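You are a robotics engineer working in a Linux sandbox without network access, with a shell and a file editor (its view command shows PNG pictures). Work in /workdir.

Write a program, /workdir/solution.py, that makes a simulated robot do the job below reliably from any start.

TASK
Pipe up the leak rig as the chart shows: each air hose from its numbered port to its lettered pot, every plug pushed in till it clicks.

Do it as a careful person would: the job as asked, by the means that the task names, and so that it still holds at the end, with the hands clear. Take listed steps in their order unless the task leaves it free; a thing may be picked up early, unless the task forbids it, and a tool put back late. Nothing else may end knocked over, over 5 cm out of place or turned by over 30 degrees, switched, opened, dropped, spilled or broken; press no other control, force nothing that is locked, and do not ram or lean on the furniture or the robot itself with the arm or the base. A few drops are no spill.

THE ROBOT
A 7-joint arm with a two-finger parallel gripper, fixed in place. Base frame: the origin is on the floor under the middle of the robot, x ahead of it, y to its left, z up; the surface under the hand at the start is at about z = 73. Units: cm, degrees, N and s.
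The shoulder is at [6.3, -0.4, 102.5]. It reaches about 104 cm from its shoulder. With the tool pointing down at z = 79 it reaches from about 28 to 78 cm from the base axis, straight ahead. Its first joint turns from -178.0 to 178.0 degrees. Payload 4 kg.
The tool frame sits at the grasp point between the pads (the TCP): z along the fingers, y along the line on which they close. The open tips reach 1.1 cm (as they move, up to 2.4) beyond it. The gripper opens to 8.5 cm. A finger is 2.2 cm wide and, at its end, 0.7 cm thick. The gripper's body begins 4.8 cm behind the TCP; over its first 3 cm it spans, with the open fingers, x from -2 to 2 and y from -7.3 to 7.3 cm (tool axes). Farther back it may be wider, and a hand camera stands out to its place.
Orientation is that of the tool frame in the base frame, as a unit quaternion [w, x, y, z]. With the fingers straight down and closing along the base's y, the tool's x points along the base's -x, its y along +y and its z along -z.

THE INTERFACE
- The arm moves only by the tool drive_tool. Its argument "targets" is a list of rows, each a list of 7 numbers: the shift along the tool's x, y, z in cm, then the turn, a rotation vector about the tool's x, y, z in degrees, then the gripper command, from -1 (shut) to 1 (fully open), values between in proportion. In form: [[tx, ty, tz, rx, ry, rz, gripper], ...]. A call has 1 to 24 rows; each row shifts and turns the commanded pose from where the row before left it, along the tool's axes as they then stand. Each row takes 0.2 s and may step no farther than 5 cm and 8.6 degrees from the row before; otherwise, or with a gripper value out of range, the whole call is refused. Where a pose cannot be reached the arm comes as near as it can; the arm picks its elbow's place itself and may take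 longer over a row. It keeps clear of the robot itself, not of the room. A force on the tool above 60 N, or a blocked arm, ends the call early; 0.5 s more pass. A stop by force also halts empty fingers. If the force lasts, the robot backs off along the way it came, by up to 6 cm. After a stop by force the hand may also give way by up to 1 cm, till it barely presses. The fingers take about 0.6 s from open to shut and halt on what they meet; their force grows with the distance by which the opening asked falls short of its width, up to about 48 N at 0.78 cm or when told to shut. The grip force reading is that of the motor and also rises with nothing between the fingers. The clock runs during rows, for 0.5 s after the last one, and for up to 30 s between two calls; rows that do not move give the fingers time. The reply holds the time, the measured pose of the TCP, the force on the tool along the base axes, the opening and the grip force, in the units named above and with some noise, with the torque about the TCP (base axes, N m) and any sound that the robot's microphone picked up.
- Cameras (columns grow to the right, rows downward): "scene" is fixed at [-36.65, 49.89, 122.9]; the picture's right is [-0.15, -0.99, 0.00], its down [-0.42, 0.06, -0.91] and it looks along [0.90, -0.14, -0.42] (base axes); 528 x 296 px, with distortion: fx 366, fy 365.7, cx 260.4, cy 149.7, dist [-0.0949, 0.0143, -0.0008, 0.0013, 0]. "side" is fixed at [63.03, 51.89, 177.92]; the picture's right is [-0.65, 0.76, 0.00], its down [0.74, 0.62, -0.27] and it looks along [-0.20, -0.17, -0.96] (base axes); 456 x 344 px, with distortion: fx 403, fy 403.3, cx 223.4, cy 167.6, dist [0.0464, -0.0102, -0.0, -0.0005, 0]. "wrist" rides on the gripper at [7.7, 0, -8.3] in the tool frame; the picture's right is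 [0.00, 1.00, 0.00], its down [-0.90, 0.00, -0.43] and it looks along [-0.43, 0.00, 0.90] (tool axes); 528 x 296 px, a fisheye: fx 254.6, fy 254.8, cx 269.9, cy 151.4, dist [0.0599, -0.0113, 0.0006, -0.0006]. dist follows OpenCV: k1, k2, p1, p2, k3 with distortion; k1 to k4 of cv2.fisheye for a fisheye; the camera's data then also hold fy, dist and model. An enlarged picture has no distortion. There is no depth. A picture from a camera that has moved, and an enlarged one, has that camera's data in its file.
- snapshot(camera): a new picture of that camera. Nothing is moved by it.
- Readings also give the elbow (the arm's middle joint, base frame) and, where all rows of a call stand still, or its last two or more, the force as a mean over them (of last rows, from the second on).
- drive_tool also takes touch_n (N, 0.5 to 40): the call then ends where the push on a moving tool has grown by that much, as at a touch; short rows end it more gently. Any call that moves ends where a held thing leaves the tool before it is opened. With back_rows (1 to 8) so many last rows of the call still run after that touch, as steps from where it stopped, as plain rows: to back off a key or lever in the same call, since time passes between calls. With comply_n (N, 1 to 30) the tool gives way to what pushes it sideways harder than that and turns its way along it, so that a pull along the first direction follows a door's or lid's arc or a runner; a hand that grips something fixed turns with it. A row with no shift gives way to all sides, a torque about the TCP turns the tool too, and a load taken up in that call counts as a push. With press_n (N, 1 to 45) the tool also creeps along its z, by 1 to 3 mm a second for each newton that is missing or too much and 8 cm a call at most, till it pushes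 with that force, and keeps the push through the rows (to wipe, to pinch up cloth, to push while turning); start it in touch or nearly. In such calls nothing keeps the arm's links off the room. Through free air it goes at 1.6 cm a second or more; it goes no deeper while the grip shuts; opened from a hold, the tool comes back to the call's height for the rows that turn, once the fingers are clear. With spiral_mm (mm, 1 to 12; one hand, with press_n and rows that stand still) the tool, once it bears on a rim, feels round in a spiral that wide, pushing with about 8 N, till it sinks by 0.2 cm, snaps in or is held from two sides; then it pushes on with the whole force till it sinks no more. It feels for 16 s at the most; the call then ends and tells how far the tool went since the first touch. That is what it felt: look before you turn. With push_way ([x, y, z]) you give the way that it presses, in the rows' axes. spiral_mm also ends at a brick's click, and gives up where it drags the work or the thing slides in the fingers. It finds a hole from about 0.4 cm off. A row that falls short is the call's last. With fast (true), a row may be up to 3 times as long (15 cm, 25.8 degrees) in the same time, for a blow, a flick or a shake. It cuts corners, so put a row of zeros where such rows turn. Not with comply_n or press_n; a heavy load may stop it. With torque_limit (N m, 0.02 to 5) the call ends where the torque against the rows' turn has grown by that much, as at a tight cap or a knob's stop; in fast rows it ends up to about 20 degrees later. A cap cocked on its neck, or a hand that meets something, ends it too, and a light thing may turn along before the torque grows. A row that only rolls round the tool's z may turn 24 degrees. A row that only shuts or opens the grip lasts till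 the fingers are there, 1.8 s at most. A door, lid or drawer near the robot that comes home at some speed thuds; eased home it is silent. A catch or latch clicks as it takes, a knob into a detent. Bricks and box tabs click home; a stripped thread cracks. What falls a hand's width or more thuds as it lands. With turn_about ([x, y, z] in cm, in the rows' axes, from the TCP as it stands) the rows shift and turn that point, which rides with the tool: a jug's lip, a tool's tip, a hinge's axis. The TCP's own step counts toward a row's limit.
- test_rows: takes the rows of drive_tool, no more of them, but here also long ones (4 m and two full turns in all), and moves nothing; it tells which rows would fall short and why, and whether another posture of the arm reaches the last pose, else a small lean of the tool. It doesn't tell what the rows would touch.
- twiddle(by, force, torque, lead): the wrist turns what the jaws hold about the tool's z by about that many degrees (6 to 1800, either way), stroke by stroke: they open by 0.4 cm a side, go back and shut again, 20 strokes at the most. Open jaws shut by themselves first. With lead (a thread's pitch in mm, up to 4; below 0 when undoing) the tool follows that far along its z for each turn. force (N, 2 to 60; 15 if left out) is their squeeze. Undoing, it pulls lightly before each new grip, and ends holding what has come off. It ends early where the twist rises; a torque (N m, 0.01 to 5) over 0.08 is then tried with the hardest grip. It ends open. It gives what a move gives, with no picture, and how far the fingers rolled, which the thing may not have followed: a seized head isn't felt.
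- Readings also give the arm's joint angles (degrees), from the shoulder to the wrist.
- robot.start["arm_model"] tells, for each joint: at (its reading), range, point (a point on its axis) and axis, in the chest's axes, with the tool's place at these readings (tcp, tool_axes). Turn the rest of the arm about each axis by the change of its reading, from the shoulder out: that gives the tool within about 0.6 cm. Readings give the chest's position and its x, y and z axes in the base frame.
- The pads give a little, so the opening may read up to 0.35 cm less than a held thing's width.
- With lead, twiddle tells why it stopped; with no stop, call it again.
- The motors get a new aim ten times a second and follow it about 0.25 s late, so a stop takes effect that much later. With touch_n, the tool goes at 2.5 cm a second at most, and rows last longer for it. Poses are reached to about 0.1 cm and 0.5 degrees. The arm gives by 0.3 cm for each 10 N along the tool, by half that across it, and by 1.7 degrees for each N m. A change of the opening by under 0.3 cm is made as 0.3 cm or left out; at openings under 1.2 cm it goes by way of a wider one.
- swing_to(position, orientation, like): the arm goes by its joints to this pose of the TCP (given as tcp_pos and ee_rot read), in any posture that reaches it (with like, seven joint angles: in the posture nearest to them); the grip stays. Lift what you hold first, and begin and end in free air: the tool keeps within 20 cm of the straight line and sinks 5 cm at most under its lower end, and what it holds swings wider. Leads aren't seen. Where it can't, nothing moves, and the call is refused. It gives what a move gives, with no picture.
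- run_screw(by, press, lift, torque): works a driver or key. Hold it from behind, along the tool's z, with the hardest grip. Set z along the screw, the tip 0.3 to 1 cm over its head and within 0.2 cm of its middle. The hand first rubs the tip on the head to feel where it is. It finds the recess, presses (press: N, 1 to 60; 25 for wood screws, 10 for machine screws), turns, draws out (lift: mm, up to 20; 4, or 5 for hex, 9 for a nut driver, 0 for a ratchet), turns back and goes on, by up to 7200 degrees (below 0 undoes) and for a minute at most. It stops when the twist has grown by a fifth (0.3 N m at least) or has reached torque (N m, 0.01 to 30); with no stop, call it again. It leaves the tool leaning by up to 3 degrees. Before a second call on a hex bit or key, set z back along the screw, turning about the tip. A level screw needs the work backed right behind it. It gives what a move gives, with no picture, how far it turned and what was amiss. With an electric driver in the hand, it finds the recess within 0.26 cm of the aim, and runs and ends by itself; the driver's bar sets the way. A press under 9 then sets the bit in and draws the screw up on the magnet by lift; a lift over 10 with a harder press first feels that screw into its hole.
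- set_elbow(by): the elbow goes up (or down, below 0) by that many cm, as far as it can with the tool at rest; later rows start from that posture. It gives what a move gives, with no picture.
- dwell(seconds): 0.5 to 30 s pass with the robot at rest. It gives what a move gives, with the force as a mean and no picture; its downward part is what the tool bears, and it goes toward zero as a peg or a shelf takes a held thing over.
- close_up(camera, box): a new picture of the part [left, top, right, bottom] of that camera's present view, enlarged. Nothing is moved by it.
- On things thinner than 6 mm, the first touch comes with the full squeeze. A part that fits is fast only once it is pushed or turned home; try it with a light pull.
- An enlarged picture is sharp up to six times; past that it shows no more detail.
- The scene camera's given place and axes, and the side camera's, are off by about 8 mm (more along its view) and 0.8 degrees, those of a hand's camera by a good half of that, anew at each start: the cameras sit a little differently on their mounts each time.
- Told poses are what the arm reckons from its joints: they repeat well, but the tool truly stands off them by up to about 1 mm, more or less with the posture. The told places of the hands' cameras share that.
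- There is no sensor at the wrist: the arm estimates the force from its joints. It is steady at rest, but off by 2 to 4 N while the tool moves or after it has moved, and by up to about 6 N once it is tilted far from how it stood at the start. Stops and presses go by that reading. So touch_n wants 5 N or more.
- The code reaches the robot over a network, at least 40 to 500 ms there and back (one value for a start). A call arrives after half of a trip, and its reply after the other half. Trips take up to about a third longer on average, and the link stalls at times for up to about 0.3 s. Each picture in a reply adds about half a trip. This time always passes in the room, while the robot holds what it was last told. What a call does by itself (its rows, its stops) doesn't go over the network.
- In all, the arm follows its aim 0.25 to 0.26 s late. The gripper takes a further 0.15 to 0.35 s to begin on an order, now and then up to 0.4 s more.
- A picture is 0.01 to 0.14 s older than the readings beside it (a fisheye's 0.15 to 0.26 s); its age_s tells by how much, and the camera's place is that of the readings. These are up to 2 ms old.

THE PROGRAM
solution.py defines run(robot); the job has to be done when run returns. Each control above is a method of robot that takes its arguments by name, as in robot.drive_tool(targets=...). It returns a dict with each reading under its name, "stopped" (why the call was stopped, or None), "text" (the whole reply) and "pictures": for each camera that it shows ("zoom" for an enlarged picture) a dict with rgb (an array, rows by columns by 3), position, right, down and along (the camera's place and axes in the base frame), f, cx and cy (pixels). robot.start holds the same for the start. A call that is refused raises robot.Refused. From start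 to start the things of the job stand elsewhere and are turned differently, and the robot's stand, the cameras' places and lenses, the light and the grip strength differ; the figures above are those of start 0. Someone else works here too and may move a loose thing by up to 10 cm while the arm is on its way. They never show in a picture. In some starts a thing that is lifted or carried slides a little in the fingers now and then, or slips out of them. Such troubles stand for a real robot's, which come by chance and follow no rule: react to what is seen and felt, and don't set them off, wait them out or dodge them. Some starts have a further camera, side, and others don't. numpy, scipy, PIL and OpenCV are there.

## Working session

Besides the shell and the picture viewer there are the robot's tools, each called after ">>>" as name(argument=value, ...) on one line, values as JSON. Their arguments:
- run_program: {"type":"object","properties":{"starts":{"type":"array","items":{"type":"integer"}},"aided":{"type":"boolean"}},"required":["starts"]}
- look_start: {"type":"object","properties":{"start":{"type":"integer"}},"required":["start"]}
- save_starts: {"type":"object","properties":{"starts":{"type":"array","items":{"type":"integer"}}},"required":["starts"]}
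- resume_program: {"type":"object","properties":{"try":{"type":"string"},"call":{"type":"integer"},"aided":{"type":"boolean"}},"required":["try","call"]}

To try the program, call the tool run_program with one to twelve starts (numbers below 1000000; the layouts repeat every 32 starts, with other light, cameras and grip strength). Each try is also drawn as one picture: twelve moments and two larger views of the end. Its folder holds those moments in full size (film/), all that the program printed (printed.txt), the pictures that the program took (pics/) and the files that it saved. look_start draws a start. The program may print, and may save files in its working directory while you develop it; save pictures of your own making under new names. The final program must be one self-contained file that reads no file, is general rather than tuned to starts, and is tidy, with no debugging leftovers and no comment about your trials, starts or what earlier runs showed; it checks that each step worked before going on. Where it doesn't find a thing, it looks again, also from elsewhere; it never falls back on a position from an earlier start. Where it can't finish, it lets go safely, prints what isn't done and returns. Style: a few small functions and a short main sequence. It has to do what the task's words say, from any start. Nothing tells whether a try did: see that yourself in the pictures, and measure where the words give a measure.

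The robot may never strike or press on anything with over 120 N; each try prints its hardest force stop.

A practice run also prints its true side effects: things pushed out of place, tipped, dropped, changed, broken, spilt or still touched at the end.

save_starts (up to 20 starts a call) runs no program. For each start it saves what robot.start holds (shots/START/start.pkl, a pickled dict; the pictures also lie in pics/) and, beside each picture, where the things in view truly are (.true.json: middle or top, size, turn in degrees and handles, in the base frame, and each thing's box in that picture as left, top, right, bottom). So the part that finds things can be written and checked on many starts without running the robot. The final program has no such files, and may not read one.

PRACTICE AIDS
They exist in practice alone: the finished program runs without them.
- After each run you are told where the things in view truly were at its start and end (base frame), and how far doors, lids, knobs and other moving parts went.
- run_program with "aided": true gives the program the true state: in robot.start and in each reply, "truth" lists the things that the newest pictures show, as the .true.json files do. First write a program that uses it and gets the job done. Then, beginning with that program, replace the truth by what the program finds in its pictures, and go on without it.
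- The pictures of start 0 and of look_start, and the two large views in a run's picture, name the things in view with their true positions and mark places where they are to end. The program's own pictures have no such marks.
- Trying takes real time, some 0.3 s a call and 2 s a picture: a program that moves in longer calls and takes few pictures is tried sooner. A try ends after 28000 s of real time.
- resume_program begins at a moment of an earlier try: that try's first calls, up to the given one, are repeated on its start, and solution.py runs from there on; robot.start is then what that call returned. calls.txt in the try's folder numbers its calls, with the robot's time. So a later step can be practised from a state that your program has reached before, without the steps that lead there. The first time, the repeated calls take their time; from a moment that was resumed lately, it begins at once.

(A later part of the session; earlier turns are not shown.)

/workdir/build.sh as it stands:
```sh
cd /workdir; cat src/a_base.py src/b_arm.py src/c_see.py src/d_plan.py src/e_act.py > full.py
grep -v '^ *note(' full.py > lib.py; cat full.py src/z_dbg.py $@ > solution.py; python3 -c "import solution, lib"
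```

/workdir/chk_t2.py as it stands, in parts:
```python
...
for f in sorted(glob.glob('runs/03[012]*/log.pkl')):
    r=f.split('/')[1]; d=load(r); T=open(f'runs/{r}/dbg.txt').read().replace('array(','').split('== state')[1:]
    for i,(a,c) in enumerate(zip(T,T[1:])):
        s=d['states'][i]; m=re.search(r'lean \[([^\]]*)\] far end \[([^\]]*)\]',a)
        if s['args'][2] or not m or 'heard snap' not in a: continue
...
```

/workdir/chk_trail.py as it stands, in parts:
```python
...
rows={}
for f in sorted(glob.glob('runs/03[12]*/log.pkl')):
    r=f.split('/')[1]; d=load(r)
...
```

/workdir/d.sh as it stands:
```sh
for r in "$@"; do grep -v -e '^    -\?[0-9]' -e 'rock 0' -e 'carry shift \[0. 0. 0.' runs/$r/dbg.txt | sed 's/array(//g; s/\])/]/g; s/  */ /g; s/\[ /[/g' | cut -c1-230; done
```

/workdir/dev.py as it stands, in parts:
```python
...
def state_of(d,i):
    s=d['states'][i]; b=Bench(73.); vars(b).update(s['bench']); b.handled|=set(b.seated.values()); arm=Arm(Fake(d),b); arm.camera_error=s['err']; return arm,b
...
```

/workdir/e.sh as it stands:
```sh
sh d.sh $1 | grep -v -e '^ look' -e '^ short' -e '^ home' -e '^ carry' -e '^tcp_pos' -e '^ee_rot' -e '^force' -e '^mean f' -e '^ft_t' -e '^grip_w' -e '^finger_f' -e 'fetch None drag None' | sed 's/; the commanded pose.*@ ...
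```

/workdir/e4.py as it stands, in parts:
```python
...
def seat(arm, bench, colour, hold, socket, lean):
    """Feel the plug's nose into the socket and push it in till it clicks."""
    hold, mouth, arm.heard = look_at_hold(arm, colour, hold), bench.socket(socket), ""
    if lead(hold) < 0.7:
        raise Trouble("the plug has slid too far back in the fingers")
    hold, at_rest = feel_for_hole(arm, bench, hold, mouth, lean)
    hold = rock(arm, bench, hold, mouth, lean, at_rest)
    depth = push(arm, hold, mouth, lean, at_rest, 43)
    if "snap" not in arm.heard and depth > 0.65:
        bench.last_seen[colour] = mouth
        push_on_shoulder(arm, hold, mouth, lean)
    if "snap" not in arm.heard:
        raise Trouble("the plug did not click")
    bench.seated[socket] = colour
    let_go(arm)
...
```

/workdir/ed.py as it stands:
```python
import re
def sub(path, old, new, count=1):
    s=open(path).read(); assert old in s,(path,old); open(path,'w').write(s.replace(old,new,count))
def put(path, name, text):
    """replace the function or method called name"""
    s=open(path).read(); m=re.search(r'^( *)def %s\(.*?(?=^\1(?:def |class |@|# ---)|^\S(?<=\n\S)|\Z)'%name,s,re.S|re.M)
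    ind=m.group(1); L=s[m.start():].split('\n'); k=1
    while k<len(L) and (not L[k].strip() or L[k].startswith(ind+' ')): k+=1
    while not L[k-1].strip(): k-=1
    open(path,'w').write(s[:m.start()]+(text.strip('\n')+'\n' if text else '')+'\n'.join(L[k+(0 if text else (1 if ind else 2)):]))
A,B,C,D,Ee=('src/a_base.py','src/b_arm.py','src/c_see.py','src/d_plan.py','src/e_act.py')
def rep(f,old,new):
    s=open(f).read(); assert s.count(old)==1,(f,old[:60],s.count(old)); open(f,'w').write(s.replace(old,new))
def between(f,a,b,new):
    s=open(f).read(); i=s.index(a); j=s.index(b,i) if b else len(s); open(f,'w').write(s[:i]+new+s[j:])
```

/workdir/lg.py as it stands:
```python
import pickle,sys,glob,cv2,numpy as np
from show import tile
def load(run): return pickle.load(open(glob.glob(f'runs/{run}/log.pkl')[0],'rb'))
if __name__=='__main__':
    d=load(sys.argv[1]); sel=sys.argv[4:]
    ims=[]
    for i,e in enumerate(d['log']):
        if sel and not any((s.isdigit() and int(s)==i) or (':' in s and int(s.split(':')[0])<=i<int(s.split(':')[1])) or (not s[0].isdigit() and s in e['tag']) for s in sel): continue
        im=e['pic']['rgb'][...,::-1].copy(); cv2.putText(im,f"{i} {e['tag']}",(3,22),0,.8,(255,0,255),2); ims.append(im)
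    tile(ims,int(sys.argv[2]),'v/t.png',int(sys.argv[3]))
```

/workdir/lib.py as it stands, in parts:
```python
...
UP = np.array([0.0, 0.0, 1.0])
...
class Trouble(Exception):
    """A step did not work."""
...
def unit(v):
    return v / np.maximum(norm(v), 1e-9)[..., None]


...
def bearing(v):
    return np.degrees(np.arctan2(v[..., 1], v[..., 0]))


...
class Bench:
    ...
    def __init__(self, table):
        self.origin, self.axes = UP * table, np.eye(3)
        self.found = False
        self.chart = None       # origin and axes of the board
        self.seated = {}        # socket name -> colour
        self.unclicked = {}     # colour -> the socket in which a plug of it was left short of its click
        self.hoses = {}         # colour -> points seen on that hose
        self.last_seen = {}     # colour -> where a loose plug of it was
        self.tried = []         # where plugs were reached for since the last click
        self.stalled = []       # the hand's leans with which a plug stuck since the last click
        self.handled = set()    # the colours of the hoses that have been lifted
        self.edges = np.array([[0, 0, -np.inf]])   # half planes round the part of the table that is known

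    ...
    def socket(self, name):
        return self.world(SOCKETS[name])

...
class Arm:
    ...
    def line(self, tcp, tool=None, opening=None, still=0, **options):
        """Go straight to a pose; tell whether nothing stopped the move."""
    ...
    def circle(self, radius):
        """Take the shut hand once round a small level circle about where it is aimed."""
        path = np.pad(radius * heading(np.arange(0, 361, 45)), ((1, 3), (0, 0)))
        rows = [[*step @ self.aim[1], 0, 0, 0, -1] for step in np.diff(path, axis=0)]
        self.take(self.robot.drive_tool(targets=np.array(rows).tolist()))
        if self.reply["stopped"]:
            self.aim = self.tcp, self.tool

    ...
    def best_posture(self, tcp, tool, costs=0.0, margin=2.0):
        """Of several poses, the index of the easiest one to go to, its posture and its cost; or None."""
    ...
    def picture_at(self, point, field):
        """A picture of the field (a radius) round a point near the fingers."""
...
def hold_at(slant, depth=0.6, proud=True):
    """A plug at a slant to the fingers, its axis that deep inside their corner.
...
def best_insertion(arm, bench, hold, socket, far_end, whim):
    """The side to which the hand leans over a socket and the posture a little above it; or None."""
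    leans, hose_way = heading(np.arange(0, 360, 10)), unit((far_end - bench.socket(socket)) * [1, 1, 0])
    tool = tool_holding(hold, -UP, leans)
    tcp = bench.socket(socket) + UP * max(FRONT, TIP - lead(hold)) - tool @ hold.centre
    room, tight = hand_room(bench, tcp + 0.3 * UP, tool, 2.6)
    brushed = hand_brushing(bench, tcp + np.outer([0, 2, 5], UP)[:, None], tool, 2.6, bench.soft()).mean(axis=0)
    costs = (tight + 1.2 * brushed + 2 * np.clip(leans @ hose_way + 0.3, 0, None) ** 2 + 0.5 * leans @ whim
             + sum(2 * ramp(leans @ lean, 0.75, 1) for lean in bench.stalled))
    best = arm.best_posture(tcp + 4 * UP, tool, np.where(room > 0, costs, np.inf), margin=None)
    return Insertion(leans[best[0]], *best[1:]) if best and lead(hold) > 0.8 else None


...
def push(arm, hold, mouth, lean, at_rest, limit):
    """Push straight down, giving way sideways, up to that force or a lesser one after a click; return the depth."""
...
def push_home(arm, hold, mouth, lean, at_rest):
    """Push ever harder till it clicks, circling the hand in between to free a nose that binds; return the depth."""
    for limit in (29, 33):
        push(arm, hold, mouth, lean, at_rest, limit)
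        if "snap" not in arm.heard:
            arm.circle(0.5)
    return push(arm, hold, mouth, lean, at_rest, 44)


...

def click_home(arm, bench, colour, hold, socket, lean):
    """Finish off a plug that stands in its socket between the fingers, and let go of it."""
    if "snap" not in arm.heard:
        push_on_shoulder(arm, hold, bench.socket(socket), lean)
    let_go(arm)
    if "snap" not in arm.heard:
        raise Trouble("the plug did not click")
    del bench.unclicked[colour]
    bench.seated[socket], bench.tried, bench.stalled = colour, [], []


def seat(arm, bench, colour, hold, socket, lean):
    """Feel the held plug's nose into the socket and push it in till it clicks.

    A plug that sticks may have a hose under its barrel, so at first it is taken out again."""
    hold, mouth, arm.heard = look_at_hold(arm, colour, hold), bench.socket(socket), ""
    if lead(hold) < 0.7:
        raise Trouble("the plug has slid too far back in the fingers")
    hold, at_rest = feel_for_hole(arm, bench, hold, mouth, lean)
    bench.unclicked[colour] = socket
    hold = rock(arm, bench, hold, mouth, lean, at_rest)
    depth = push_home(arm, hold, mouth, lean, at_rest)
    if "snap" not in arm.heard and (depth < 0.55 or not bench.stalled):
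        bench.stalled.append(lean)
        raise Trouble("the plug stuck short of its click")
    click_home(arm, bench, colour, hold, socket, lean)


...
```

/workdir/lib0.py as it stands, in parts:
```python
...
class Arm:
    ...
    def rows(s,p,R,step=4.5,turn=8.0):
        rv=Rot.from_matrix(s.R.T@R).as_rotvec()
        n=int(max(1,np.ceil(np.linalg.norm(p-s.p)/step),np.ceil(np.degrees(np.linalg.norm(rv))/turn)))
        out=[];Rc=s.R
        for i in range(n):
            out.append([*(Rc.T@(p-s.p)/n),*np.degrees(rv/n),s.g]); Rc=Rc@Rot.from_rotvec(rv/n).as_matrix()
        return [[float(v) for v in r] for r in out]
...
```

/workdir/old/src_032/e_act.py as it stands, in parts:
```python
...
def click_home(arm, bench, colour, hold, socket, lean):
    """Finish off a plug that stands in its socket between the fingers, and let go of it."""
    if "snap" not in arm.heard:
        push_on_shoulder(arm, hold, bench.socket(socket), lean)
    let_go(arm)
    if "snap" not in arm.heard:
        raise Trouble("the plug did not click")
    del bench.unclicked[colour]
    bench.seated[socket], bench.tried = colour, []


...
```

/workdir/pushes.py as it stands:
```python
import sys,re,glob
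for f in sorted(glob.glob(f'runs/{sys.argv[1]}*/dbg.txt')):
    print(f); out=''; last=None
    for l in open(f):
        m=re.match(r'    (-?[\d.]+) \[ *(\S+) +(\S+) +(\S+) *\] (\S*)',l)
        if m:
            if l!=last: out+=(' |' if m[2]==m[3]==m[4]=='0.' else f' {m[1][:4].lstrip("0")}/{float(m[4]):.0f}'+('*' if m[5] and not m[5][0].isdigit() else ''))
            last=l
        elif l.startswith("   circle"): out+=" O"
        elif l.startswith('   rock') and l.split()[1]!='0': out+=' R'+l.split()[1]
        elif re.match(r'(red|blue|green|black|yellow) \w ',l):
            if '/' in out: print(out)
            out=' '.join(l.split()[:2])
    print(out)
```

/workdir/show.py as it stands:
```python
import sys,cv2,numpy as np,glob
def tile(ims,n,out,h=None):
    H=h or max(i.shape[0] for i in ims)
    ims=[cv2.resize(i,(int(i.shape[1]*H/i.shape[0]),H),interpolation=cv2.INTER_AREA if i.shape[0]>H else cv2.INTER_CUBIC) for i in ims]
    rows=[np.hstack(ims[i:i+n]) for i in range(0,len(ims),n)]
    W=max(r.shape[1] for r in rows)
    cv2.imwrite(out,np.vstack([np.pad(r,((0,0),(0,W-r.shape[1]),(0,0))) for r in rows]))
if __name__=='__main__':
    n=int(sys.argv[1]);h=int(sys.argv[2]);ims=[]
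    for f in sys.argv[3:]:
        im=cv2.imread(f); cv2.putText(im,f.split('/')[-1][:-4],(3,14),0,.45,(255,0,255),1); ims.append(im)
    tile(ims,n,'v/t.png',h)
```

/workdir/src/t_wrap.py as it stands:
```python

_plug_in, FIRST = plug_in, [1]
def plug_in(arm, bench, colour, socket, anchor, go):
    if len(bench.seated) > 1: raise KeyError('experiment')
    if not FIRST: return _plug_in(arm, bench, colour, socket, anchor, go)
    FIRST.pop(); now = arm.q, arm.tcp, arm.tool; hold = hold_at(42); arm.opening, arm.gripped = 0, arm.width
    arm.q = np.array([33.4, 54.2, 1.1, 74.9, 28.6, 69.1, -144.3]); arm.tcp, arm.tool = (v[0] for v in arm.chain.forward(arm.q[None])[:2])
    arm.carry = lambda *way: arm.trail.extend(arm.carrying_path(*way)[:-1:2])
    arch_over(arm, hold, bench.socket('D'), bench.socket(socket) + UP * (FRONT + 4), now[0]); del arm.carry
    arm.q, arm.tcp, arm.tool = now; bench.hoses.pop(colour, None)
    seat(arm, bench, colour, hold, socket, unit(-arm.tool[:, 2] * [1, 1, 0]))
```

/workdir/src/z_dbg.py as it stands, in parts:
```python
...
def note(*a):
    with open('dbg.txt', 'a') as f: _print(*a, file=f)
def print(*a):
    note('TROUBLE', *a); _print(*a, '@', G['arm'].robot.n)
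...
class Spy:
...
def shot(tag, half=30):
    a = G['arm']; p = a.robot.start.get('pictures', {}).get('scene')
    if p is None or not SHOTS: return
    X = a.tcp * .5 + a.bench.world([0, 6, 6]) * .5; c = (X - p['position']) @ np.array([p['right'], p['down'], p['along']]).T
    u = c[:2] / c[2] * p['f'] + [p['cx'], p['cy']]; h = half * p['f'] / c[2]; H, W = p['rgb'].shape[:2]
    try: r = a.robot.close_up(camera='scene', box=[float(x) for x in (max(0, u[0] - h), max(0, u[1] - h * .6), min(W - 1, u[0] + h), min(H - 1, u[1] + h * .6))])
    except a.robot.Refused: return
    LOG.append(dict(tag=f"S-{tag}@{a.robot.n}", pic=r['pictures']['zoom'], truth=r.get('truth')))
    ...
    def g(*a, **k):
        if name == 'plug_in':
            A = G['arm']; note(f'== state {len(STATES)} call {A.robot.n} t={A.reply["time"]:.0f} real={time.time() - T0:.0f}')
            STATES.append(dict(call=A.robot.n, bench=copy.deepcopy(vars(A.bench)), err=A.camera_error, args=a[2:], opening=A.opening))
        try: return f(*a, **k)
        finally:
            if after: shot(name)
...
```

```bash
cd /workdir && sh d.sh 040_start2061 | grep -v '^ home' | cut -c1-200; python3 pushes.py 040; cat > allpics.py <<'E'
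from dev import *
d=load(sys.argv[1]); lo,hi=map(int,sys.argv[2:4]); ims=[]; H=int(sys.argv[4]) if len(sys.argv)>4 else 250
for e in d['log']:
    n=int(e['tag'].split('@')[1])
    if lo<=n<=hi:
        im=e['pic']['rgb']; im=cv2.resize(np.ascontiguousarray(im[...,::-1]),(int(im.shape[1]*H/im.shape[0]),H),interpolation=cv2.INTER_AREA); cv2.putText(im,e['tag'],(2,14),0,.5,(255,0,255),2); ims.append(im)
W=1560; rows=[[]]
for im in ims:
    if sum(i.shape[1] for i in rows[-1])+im.shape[1]>W: rows.append([])
    rows[-1].append(im)
cv2.imwrite('v/j.png',np.vstack([np.pad(np.hstack(r),((0,0),(0,W-sum(i.shape[1] for i in r)),(0,0))) for r in rows]))
E
python3 allpics.py 040_start2061 138 370
```

```text
 carry miss 0.1 room 6.5 mast 0.0 jump 17.0
 look [-0.41 -0.01 -0.28] [-0.01 0.01 0.01] 0.97 []
 circle
 circle
TROUBLE yellow hose, socket 2: the plug stuck short of its click
 !! drive_tool stopped in row 2: the force on the tool changed by as much as was asked; the commanded pose now lies on the row's line, as far along as the tool got @ 163
 !! drive_tool stopped in row 4: the force on the tool changed by as much as was asked; the commanded pose now lies on the row's line, as far along as the tool got @ 174
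== state 0 call 179 t=416 real=237
 standing [-0.05 0.05 -1.14] [-0.02 0.01 -1. ] 0.05
 standing [-0.03 0.02 -1.09] [-0.03 -0.01 -1. ] 0.05
yellow 2 [([22.71, 5.52, 0.75], [0.96, -0.28, -0.01], 1.0)] (58, 3.4, 0.0, [0.5, -0.8], 1.0, 12.2, [39., 54., 0., 90., 42., 51., -131.])
 fetch (-120, 2.6, 0.12, [0.5, -0.9], 1.0, 5.7, [-9., 57., -18., 84., -19., 50., 133.]) drag None
 look [0.07 0.05 -0.01] [-0. -0. 0.] 1.0 []
 !! drive_tool stopped in row 2: the force on the tool changed by as much as was asked; the commanded pose now lies on the row's line, as far along as the tool got @ 223
 short [0.68 -0.12 -1.07] [-1.3 -1.1 3.4]
TROUBLE yellow hose, socket 2: the fingers met something before they were round the plug
== state 1 call 228 t=521 real=315
yellow 2 [([22.74, 5.53, 0.81], [0.96, -0.27, -0.02], 1.0)] (66, 2.6, -0.12, [0.4, -0.9], 1.0, 12.6, [47., 49., 20., 100., 18., 29., -112.])
 fetch (105, 3.4, -0.12, [-0.3, -1. ], 1.0, 8.3, [9., 49., -0., 93., -27., 41., -48.]) drag None
 look [0.03 0.08 -0.05] [0.02 -0. -0.06] 1.0 []
 !! drive_tool stopped in row 2: the force on the tool changed by as much as was asked; the commanded pose now lies on the row's line, as far along as the tool got @ 245
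 short [0.5 -0.09 -1.02] [-0.6 0.4 2.7]
TROUBLE yellow hose, socket 2: the fingers met something before they were round the plug
== state 2 call 250 t=565 real=353
yellow 2 [([22.73, 5.52, 0.88], [0.96, -0.27, -0.03], 1.0)] (58, 3.4, -0.12, [0.5, -0.8], 1.0, 16.1, [51., 52., 19., 99., 30., 34., -126.])
 fetch (105, 3.4, -0.12, [0., -1.], 1.0, 12.6, [8., 49., -0., 92., -28., 42., -46.]) drag (90, 3.4, -0.01, [-0.5, -0.8], 1.0, 1.0, [18., 64., 0., 59., -12., 87., -18.])
 short [0.03 0.01 0.04] [-0.5 0.4 1.5]
 lay at [18.63 3.18 0.75] [0.99 -0.14 0. ] 0.3951833577457594 [22.79 41.74 -0.01 97.44 0.01 40.82 -75.3 ]
 carry miss 0.1 room 3.9 mast 0.0 jump 6.0
== state 3 call 285 t=634 real=432
yellow 2 [([22.87, 0.6 , 0.77], [0.69, -0.73, 0. ], 1.0)] (50, 3.4, 0.01, [0.6, -0.8], 1.0, 3.3, [37., 62., 0., 75., 31., 74., -146.])
 fetch None drag None
 look [0.07 0.1 -0.05] [-0.01 0. 0.01] 1.0 []
 short [-0.04 -0.01 0.01] [-1.3 0. 1.2]
 look [-0. -0.02 0.01] [-0. -0. 0.] 1.0 []
 look [-0.04 0.07 0.03] [0. -0. -0.] 1.0 []
 lean [0.9 -0.43 0. ] far end [6. 13. 6.05] [16. 41. 0. 125. -75. 53. -17.] 1.8
 carry miss 0.3 room 6.3 mast 0.0 jump 11.0
 look [-0.1 0.1 -0.14] [0. 0.01 -0. ] 0.68 []
 circle
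 circle
 circle
 circle
TROUBLE yellow hose, socket 2: the plug did not click
== state 4 call 371 t=779 real=696
 standing [-0.08 0.05 -0.46] [0.09 -0.02 -1. ] 0.62
yellow 2 [([-6.08, 0.05, 5.19], [0.09, -0.02, -1. ], 0.62)] (42, 3.4, 0.04, [-0.6, -0.8], 1.0, 1.4, [28., 47., 0., 100., -38., 60., -37.])
 short [0.01 0.03 -0.04] [-0.9 0.7 1.2]
 circle
 heard snap @ 407
runs/040_start2061/dbg.txt
 | .02/-1 .19/0 .28/2 .33/6 .38/9 .55/9 .56/14 .57/13 .63/17 .71/21 .72/26 .84/29 O .92/28 1.05/32 1.06/38 O 1.13/37 1.19/42 1.2/47
yellow 2 | .1/-0 .21/1 .25/4 .37/7 .44/9 .62/10 .64/12 .66/13 .72/18 .79/23 .88/27 .97/32 O 1.19/28 1.2/34 O 1.25/32 1.26/38 1.28/44 | .53/1 .73/1 .76/4 .71/5 .7/10 .7/14 .7/20 .71/27 .71/33 O .77/33 O .8/32 .81/38 .8/44
yellow 2 | .44/0 .65/-1 .77/2 .79/6 .72/8 .72/10 .72/16 .73/20 .73/27 .74/33 O .88/33 1.04/34*
```

View /workdir/v/j.png

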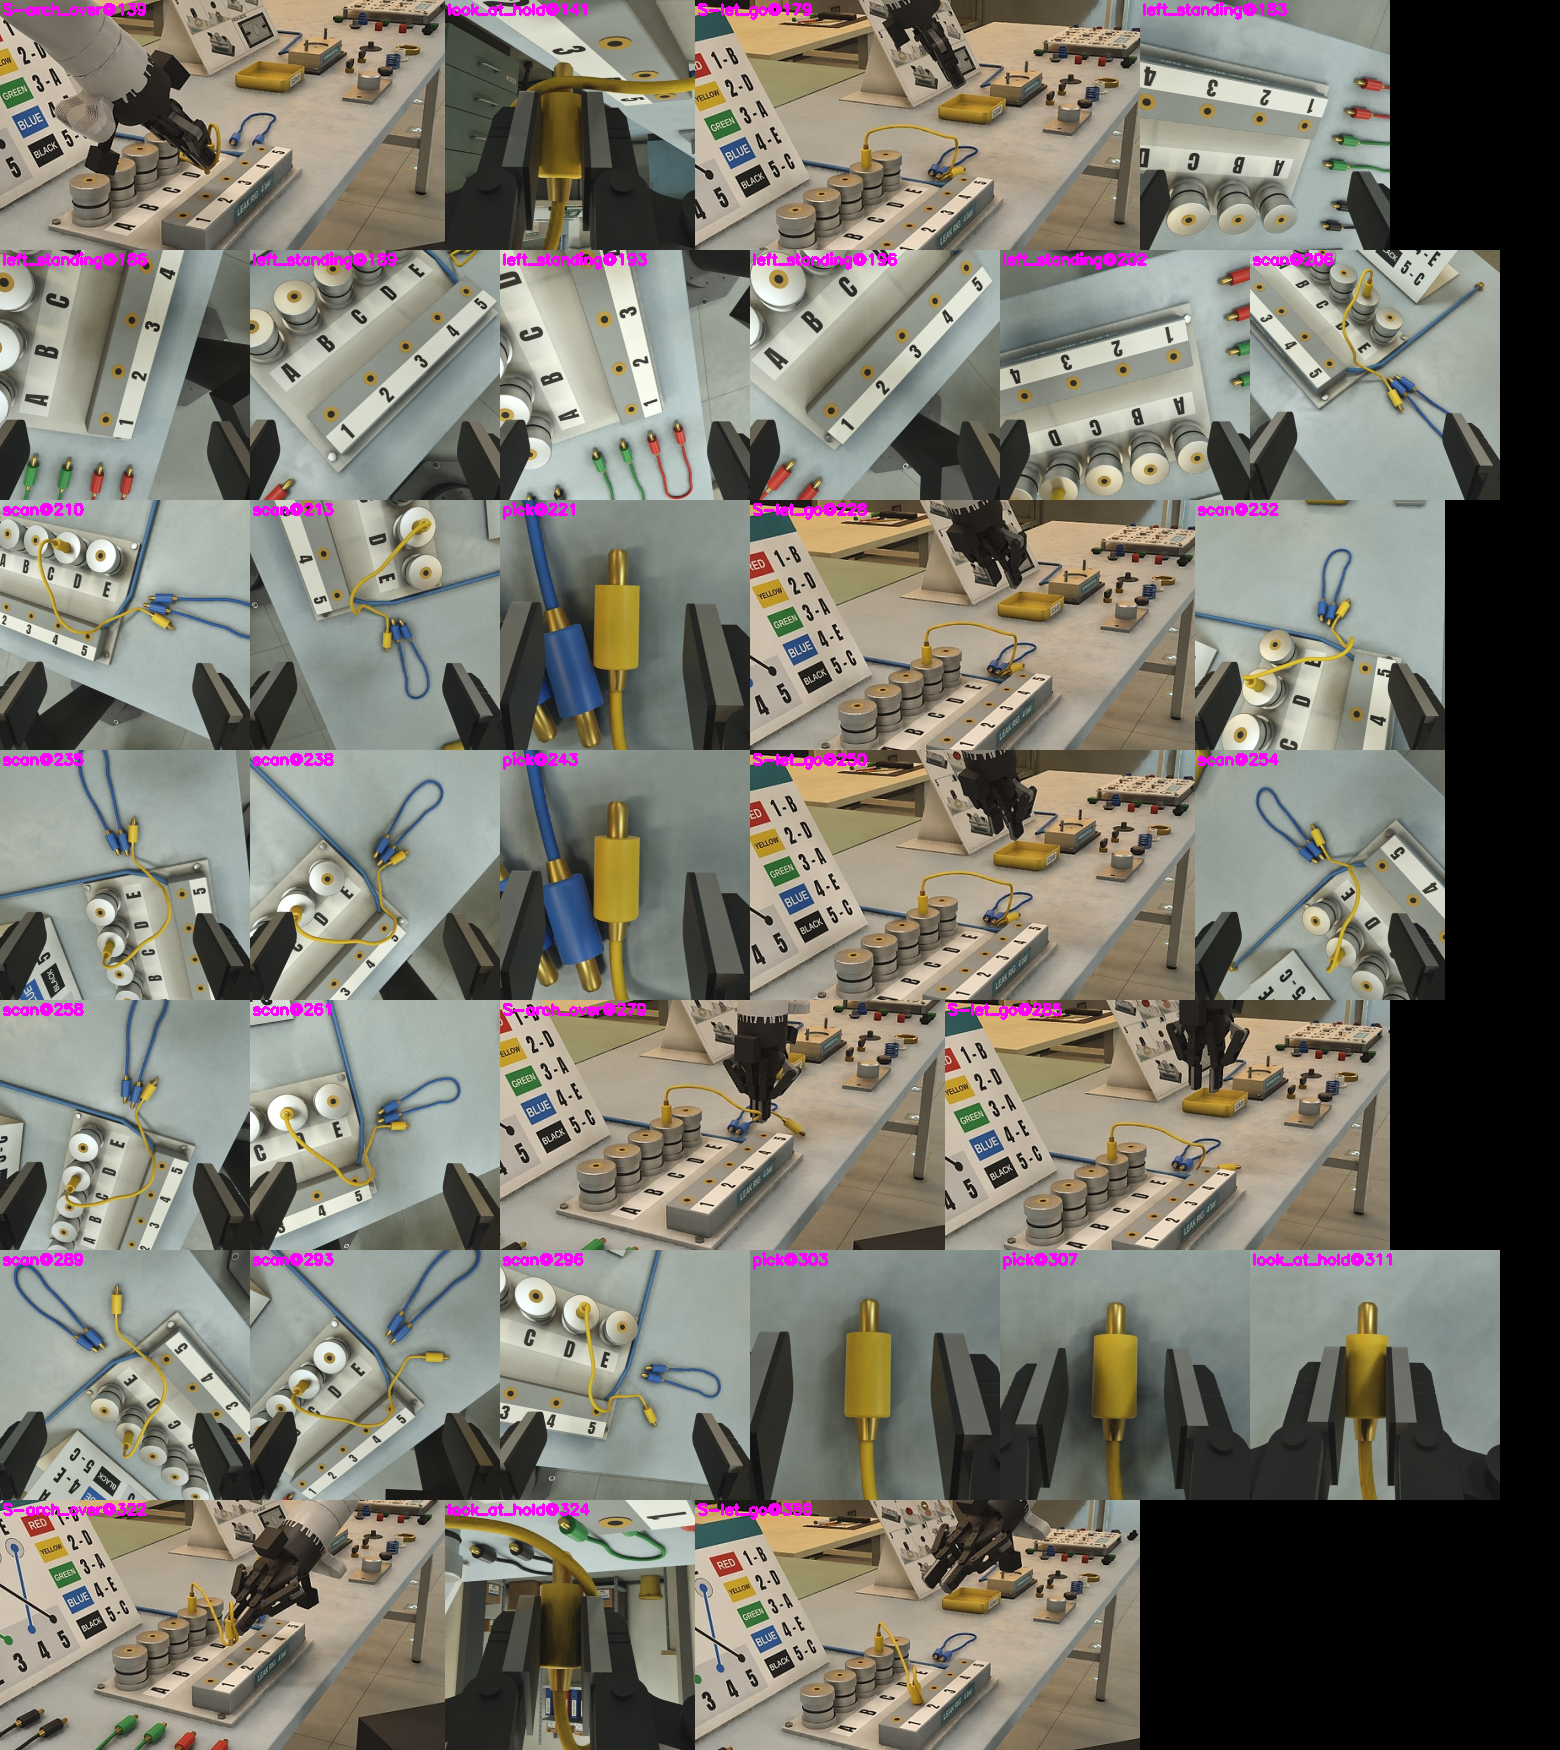

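```bash
cd /workdir && cat > src/t_free.py <<'E'
def plug_in(arm, bench, colour, socket, anchor, go):
    hold = hold_at(42); arm.opening, arm.gripped = 0, arm.width
    home = arm.tcp; away = unit((bench.socket(socket) - bench.socket(anchor)) * [1, 1, 0]); lean = unit(-arm.tool[:, 2] * [1, 1, 0])
    def see(): arm.picture_at(arm.tcp + arm.tool @ hold.centre, 7.0); shot('x', 16); note(arm.force)
    see()
    for p in PATH:
        arm.line(home + p[0] * UP + p[1] * away + p[2] * lean, touch_n=15); see()
    raise KeyError('experiment')
PATH = [(4, 0, 0), (9, 0, 0), (0, 0, 0), (9, 0, 0), (7, 4, 0), (0, 4, 0), (0, 0, 0), (-2.3, 0, 0)]
E
sh build.sh src/t_res.py src/t_free.py
```

```text
(no output)
```

>>> resume_program(try="032_start2061", call=176)

```text
start 2061: the program ran to its end; ended at 392 s after 35 calls; force stops 0; side effects: lr yellow hose b is still touched; lr yellow hose is still touched; picture: runs/041_start2061/film.png
truly, at the start (base frame, cm): air hose middle [9.8, 48.8, 73.3]; hose plug middle [15.3, 40.7, 73.7], turned 62.0 degrees; hose plug middle [18.3, 44.0, 73.7], turned 74.0 degrees; air hose middle [50.6, 2.8, 73.3]; hose plug middle [44.7, 10.6, 73.7], turned -172.0 degrees; hose plug middle [48.8, 12.4, 73.7], turned 49.0 degrees; air hose middle [16.6, 55.2, 73.3]; hose plug middle [21.7, 47.0, 73.7], turned 80.0 degrees; hose plug middle [24.8, 50.1, 73.7], turned 133.0 degrees; air hose middle [64.2, 13.4, 73.3]; hose plug middle [55.0, 16.5, 73.7], turned -174.0 degrees; hose plug middle [57.3, 20.2, 73.7], turned 71.0 degrees; air hose middle [22.9, 67.8, 73.3]; hose plug middle [27.1, 59.1, 73.7], turned 74.0 degrees; hose plug middle [30.5, 61.8, 73.7], turned 126.0 degrees; hose chart middle [52.8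, 62.3, 86.3], turned -44.0 degrees
truly, at the end (base frame, cm): air hose middle [9.8, 48.8, 73.3]; hose plug middle [15.3, 40.7, 73.7], turned 62.0 degrees; hose plug middle [18.3, 44.0, 73.7], turned 74.0 degrees; air hose middle [37.4, 34.2, 80.6]; hose plug middle [48.7, 34.7, 80.1], turned -41.0 degrees; hose plug middle [31.2, 33.6, 80.0], turned 132.0 degrees; air hose middle [16.6, 55.2, 73.3]; hose plug middle [21.7, 47.0, 73.7], turned 80.0 degrees; hose plug middle [24.8, 50.1, 73.7], turned 133.0 degrees; air hose middle [64.2, 13.5, 73.3]; hose plug middle [55.2, 17.0, 73.7], turned -179.0 degrees; hose plug middle [57.3, 20.2, 73.8], turned 85.0 degrees; air hose middle [22.9, 67.8, 73.3]; hose plug middle [27.1, 59.1, 73.7], turned 74.0 degrees; hose plug middle [30.5, 61.8, 73.7], turned 126.0 degrees; hose chart middle [52.8, 62.3, 86.3], turned -44.0 degrees
seated D goes 0 real 126
```

```bash
cd /workdir && python3 allpics.py 041_start2061 0 370 190; cat runs/041_start2061/dbg.txt
```

```text
[ 0.03 -0.04  1.42]
[-0.99  0.09  1.01]
[ 0.4  -1.17 -0.46]
[-2.26 -0.72  1.26]
[-0.49  0.14 -0.43]
[ 3.98 -0.57  0.58]
[ 0.15 -0.68  2.13]
[-1.91 -1.39  1.26]
[-1.47 -1.08  1.31]
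```

View /workdir/v/j.png

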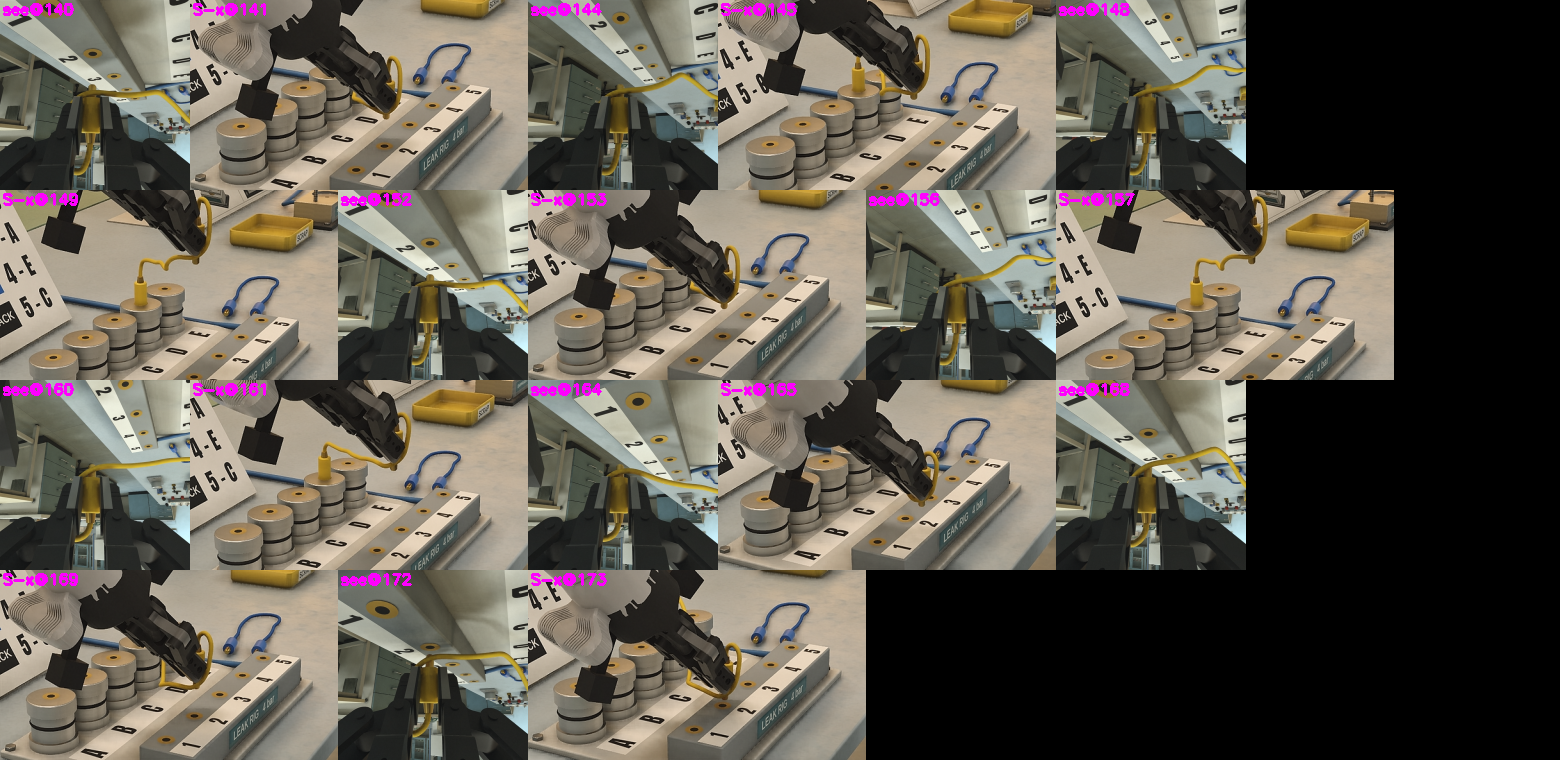

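```bash
cd /workdir && python3 - <<'E'
from ed import *
rep(A,'''        self.stalled = []       # the hand's leans with which a plug stuck since the last click
''','')
between(D,'''    costs = (tight + 1.2 * brushed''','''    best = arm.best_posture(tcp + 4 * UP, tool, np.where(room > 0, costs''','''    shyness = 0.8 if far_end[2] > bench.socket(socket)[2] else 0.3   # a hose from higher up can wrap round the nose
    costs = tight + 1.2 * brushed + 2 * np.clip(leans @ hose_way + shyness, 0, None) ** 2 + 0.5 * leans @ whim
''')
rep(Ee,"bench.seated[socket], bench.tried, bench.stalled = colour, [], []","bench.seated[socket], bench.tried = colour, []")
rep(Ee,'''clicks.

    A plug that sticks may have a hose under its barrel, so at first it is taken out again."""''','''clicks."""''')
between(Ee,'''    depth = push_home(arm, hold, mouth, lean, at_rest)''','''    click_home(arm, bench, colour, hold, socket, lean)


def press''','''    if push_home(arm, hold, mouth, lean, at_rest) < 0.55 and "snap" not in arm.heard:
        raise Trouble("the plug jammed in the socket's mouth")
''')
rep(Ee,'''    for limit in (29, 33):
        push(arm, hold, mouth, lean, at_rest, limit)
        if "snap" not in arm.heard:
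            note("   circle")
            arm.circle(0.5)
''','''    for limit, radius in ((29, 0.5), (31, 0.6), (32, 0.7), (33, 0.7)):
        if push(arm, hold, mouth, lean, at_rest, limit) < 1.5 and "snap" not in arm.heard:
            note("   circle")
            arm.circle(radius)
''')
E
cat > chk_lean.py <<'E'
from dev import *
import re
rows={}
for f in sorted(glob.glob('runs/03[12]*/log.pkl')):
    r=f.split('/')[1]; d=load(r); T=open(f'runs/{r}/dbg.txt').read().replace('array(','').split('== state')[1:]
    for i,t in enumerate(T):
        c,so,an,go=d['states'][i]['args']; m=re.search(r'lean \[([^\]]*)\]',t); g=re.search(r'\] \((\d+), .*\[([^\]]*)\]\)\)',t)
        if not(an and m and g and so.isdigit()) or go>1: continue
        arm,b=state_of(d,i); arm.q=np.array(g[2].split(','),float); b.hoses.pop(c,None)
        ins=best_insertion(arm,b,hold_at(int(g[1])),so,b.socket(an),np.zeros(3))
        rows.setdefault(c+so,[]).append(f"{bearing(np.array(m[1].split(),float)):.0f}>{bearing(ins.lean@b.axes):.0f}")
for k,v in rows.items(): print(k,*v)
E
sh build.sh src/t_res.py src/t_wrap.py; python3 chk_lean.py
```

```text
yellow2 -165>-165 -175>-175 -175>-175 -165>-165 -164>-165 -155>-155 155>-175 155>-175 -175>-165 -165>-165 -165>-165 -155>-165 -165>-165 -156>-156 164>-176 154>-175 155>-175 176>-174
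green3 -25>-15 -45>-45 -26>-25 -34>-44 -45>-45 -35>-35 -45>-45 -35>-35 -45>-45 -25>-25 -45>-45 -45>-45 -165>-55 -45>-45 -25>-25 -45>-45 -36>-36 -36>-36 -26>-25 -35>-35 -45>-45 -14>-14
blue4 -115>-115 -154>-155 -155>-155 -64>-64 -75>-65 -65>-65 -115>-115 -65>-65 -26>-36 -65>-65 -65>-65 -165>-165 -65>-65 -65>-65 -64>-65 -65>-65 -85>-85 -76>-76 -166>-166 -65>-65 -65>-65 -64>-64
```

>>> resume_program(try="032_start2061", call=176)

```text
start 2061: the program ran to its end; ended at 796 s after 263 calls; force stops 0; side effects: none; picture: runs/042_start2061/film.png
truly, at the start (base frame, cm): air hose middle [9.8, 48.8, 73.3]; hose plug middle [15.3, 40.7, 73.7], turned 62.0 degrees; hose plug middle [18.3, 44.0, 73.7], turned 74.0 degrees; air hose middle [50.6, 2.8, 73.3]; hose plug middle [44.7, 10.6, 73.7], turned -172.0 degrees; hose plug middle [48.8, 12.4, 73.7], turned 49.0 degrees; air hose middle [16.6, 55.2, 73.3]; hose plug middle [21.7, 47.0, 73.7], turned 80.0 degrees; hose plug middle [24.8, 50.1, 73.7], turned 133.0 degrees; air hose middle [64.2, 13.4, 73.3]; hose plug middle [55.0, 16.5, 73.7], turned -174.0 degrees; hose plug middle [57.3, 20.2, 73.7], turned 71.0 degrees; air hose middle [22.9, 67.8, 73.3]; hose plug middle [27.1, 59.1, 73.7], turned 74.0 degrees; hose plug middle [30.5, 61.8, 73.7], turned 126.0 degrees; hose chart middle [52.8, 62.3, 86.3], turned -44.0 degrees
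truly, at the end (base frame, cm): air hose middle [9.8, 48.8, 73.3]; hose plug middle [15.3, 40.7, 73.7], turned 62.0 degrees; hose plug middle [18.3, 44.0, 73.7], turned 74.0 degrees; air hose middle [37.9, 33.5, 80.2]; hose plug middle [48.7, 34.7, 80.1], turned -41.0 degrees; hose plug middle [31.2, 33.9, 78.1], turned -174.0 degrees; air hose middle [16.6, 55.2, 73.3]; hose plug middle [21.7, 47.0, 73.7], turned 80.0 degrees; hose plug middle [24.8, 50.1, 73.7], turned 133.0 degrees; air hose middle [64.2, 13.5, 73.3]; hose plug middle [55.2, 17.0, 73.7], turned -179.0 degrees; hose plug middle [57.3, 20.2, 73.8], turned 85.0 degrees; air hose middle [22.9, 67.8, 73.3]; hose plug middle [27.1, 59.1, 73.7], turned 74.0 degrees; hose plug middle [30.5, 61.8, 73.7], turned 126.0 degrees; hose chart middle [52.8, 62.3, 86.3], turned -44.0 degrees
yellow hose, socket 2: the plug did not click @ 177
seated D2 goes 2 real 604
```

```bash
cd /workdir && sh e.sh 042_start2061; python3 pushes.py 042
```

```text
 rock 5
 circle
 circle
 circle
 circle
 !! drive_tool stopped in row 3: the force on the tool changed by as much as was asked @ 166
 !! drive_tool stopped in row 2: the force on the tool changed by as much as was asked @ 173
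 !! drive_tool stopped in row 2: the force on the tool changed by as much as was asked @ 174
 !! drive_tool stopped in row 1: the force on the tool changed by as much as was asked @ 175
 !! drive_tool stopped in row 2: the force on the tool changed by as much as was asked @ 176
TROUBLE yellow hose, socket 2: the plug did not click
== state 0 call 182 t=419 real=185
 standing [0.11 0.11 -0.92] [-0.17 -0.08 -0.98] 0.21
 standing [0.2 0.15 -0.85] [-0.23 -0.08 -0.97] 0.3
yellow 2 [([-3.29, 0.67, 5.48], [0.62, -0.58, -0.53], 0.89), ([-4.97, 0.61, 4.43], [-0.73, -0.68, 0.06], 0.52)] (42, 3.4, 0.21, [0.7, -0.7], 0.8, 16.4, [52., 46., 0., 87., 4., 66., -132.])
 fetch (-105, 3.4, -0.21, [0.3, -1. ], 0.8, 6.1, [-1., 50., -20., 120., -63., 38., 141.]) drag (90, 3.4, -0.01, [-0.5, -0.8], 1.0, 0.9, [55., 52., -19., 79., 31., 84., 19.])
 lay at [17.24 1.61 0.75] [0.7 -0.71 0. ] 1.1306547164916991 [38.37 41.38 22.55 101.88 -22.61 41.25 -93.67]
== state 1 call 257 t=580 real=344
yellow 2 [([17.74, 4.44, 1.1 ], [-0.55, 0.75, -0.38], 1.0)] (42, 2.6, 0.1, [0.4, -0.9], 1.0, 3.4, [23., 45., 21., 115., 100., -39., -32.])
 lean [-1. -0.08 0. ] far end [6. 13. 6.05] [68. 48. -20. 97. 50. 77. 24.] 1.1
 circle
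 heard snap @ 383
runs/042_start2061/dbg.txt
 | .04/-0 .22/1 .29/4 .31/6 .35/10 .4/13 .41/14 .48/17 .56/22 R5 .66/19 .74/23 .76/29 O .94/26 1.06/30 1.07/36 O 1.16/34 O 1.2/34 O 1.2/33 1.21/39 1.24/45 | .92/2 1.05/6
yellow 2 | .08/0 .09/4 .08/8 .09/12 | .1/-1 .13/1 .12/6 .13/10 .12/14 | .07/-0 .08/4 .08/8 .08/12 | .04/0 .1/4 .1/9 .1/13 | .08/0 .09/5 .09/9 .09/12 .08/16 | .09/1 .12/4 .12/8 .13/13 | .08/-0 .1/3 .1/8 .1/12 | .07/0 .11/4 .11/9 .08/13 | .05/0 .06/3 .07/8 .07/12 | .04/1 .18/3 .18/9 .19/13 | .06/0 .22/2 .29/5 .38/8 .58/8 .62/12 .66/14 .66/15 .72/21 .78/25 .87/30 O .93/29 1.24/28* 1.26/34*
```

```bash
cd /workdir && cat build.sh && sh build.sh && wc -l lib.py solution.py && ls && cat e.sh d.sh
```

```text
cd /workdir; cat src/a_base.py src/b_arm.py src/c_see.py src/d_plan.py src/e_act.py > full.py
grep -v '^ *note(' full.py > lib.py; cat full.py src/z_dbg.py $@ > solution.py; python3 -c "import solution, lib"
  1541 lib.py
  1629 solution.py
  3170 total
allpics.py
ax.py
blk.py
build.sh
cal1.py
chk_cal.py
chk_chart.py
chk_col.py
chk_edge.py
chk_lean.py
chk_plan.py
chk_plug.py
chk_stage.py
chk_t2.py
chk_trail.py
close.pkl
d.sh
dbg7.py
dbg7b.py
dbgc.py
dbgp.py
dev.py
e.sh
e1.py
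e2.py
e3.py
e4.py
e5.py
e6.py
e7.py
ed.py
feas.py
feas2.py
full.py
g1.py
g2.py
geo.py
hz.py
k1.py
kin.py
land.py
land2.py
lg.py
lib.py
lib0.py
lib1.py
m2.py
mkres.py
mont.py
old
pics
pipe.py
pushes.py
runs
seatpics.py
shape.py
shape2.py
shots
show.py
snaps.py
solution.py
src
start0
stg.py
sv.py
t1.py
t10.py
t11.py
t12.py
t2.py
t3.py
t5.py
t6.py
t7.py
t8.py
t9.py
tcarry.py
tcarry2.py
tplan.py
track.py
twist.py
v
v1.py
zhist.py
sh d.sh $1 | grep -v -e '^ look' -e '^ short' -e '^ home' -e '^ carry' -e '^tcp_pos' -e '^ee_rot' -e '^force' -e '^mean f' -e '^ft_t' -e '^grip_w' -e '^finger_f' -e 'fetch None drag None' | sed 's/; the commanded pose.*@/ @/' | cut -c1-190
for r in "$@"; do grep -v -e '^    -\?[0-9]' -e 'rock 0' -e 'carry shift \[0. 0. 0.' runs/$r/dbg.txt | sed 's/array(//g; s/\])/]/g; s/  */ /g; s/\[ /[/g' | cut -c1-230; done
```

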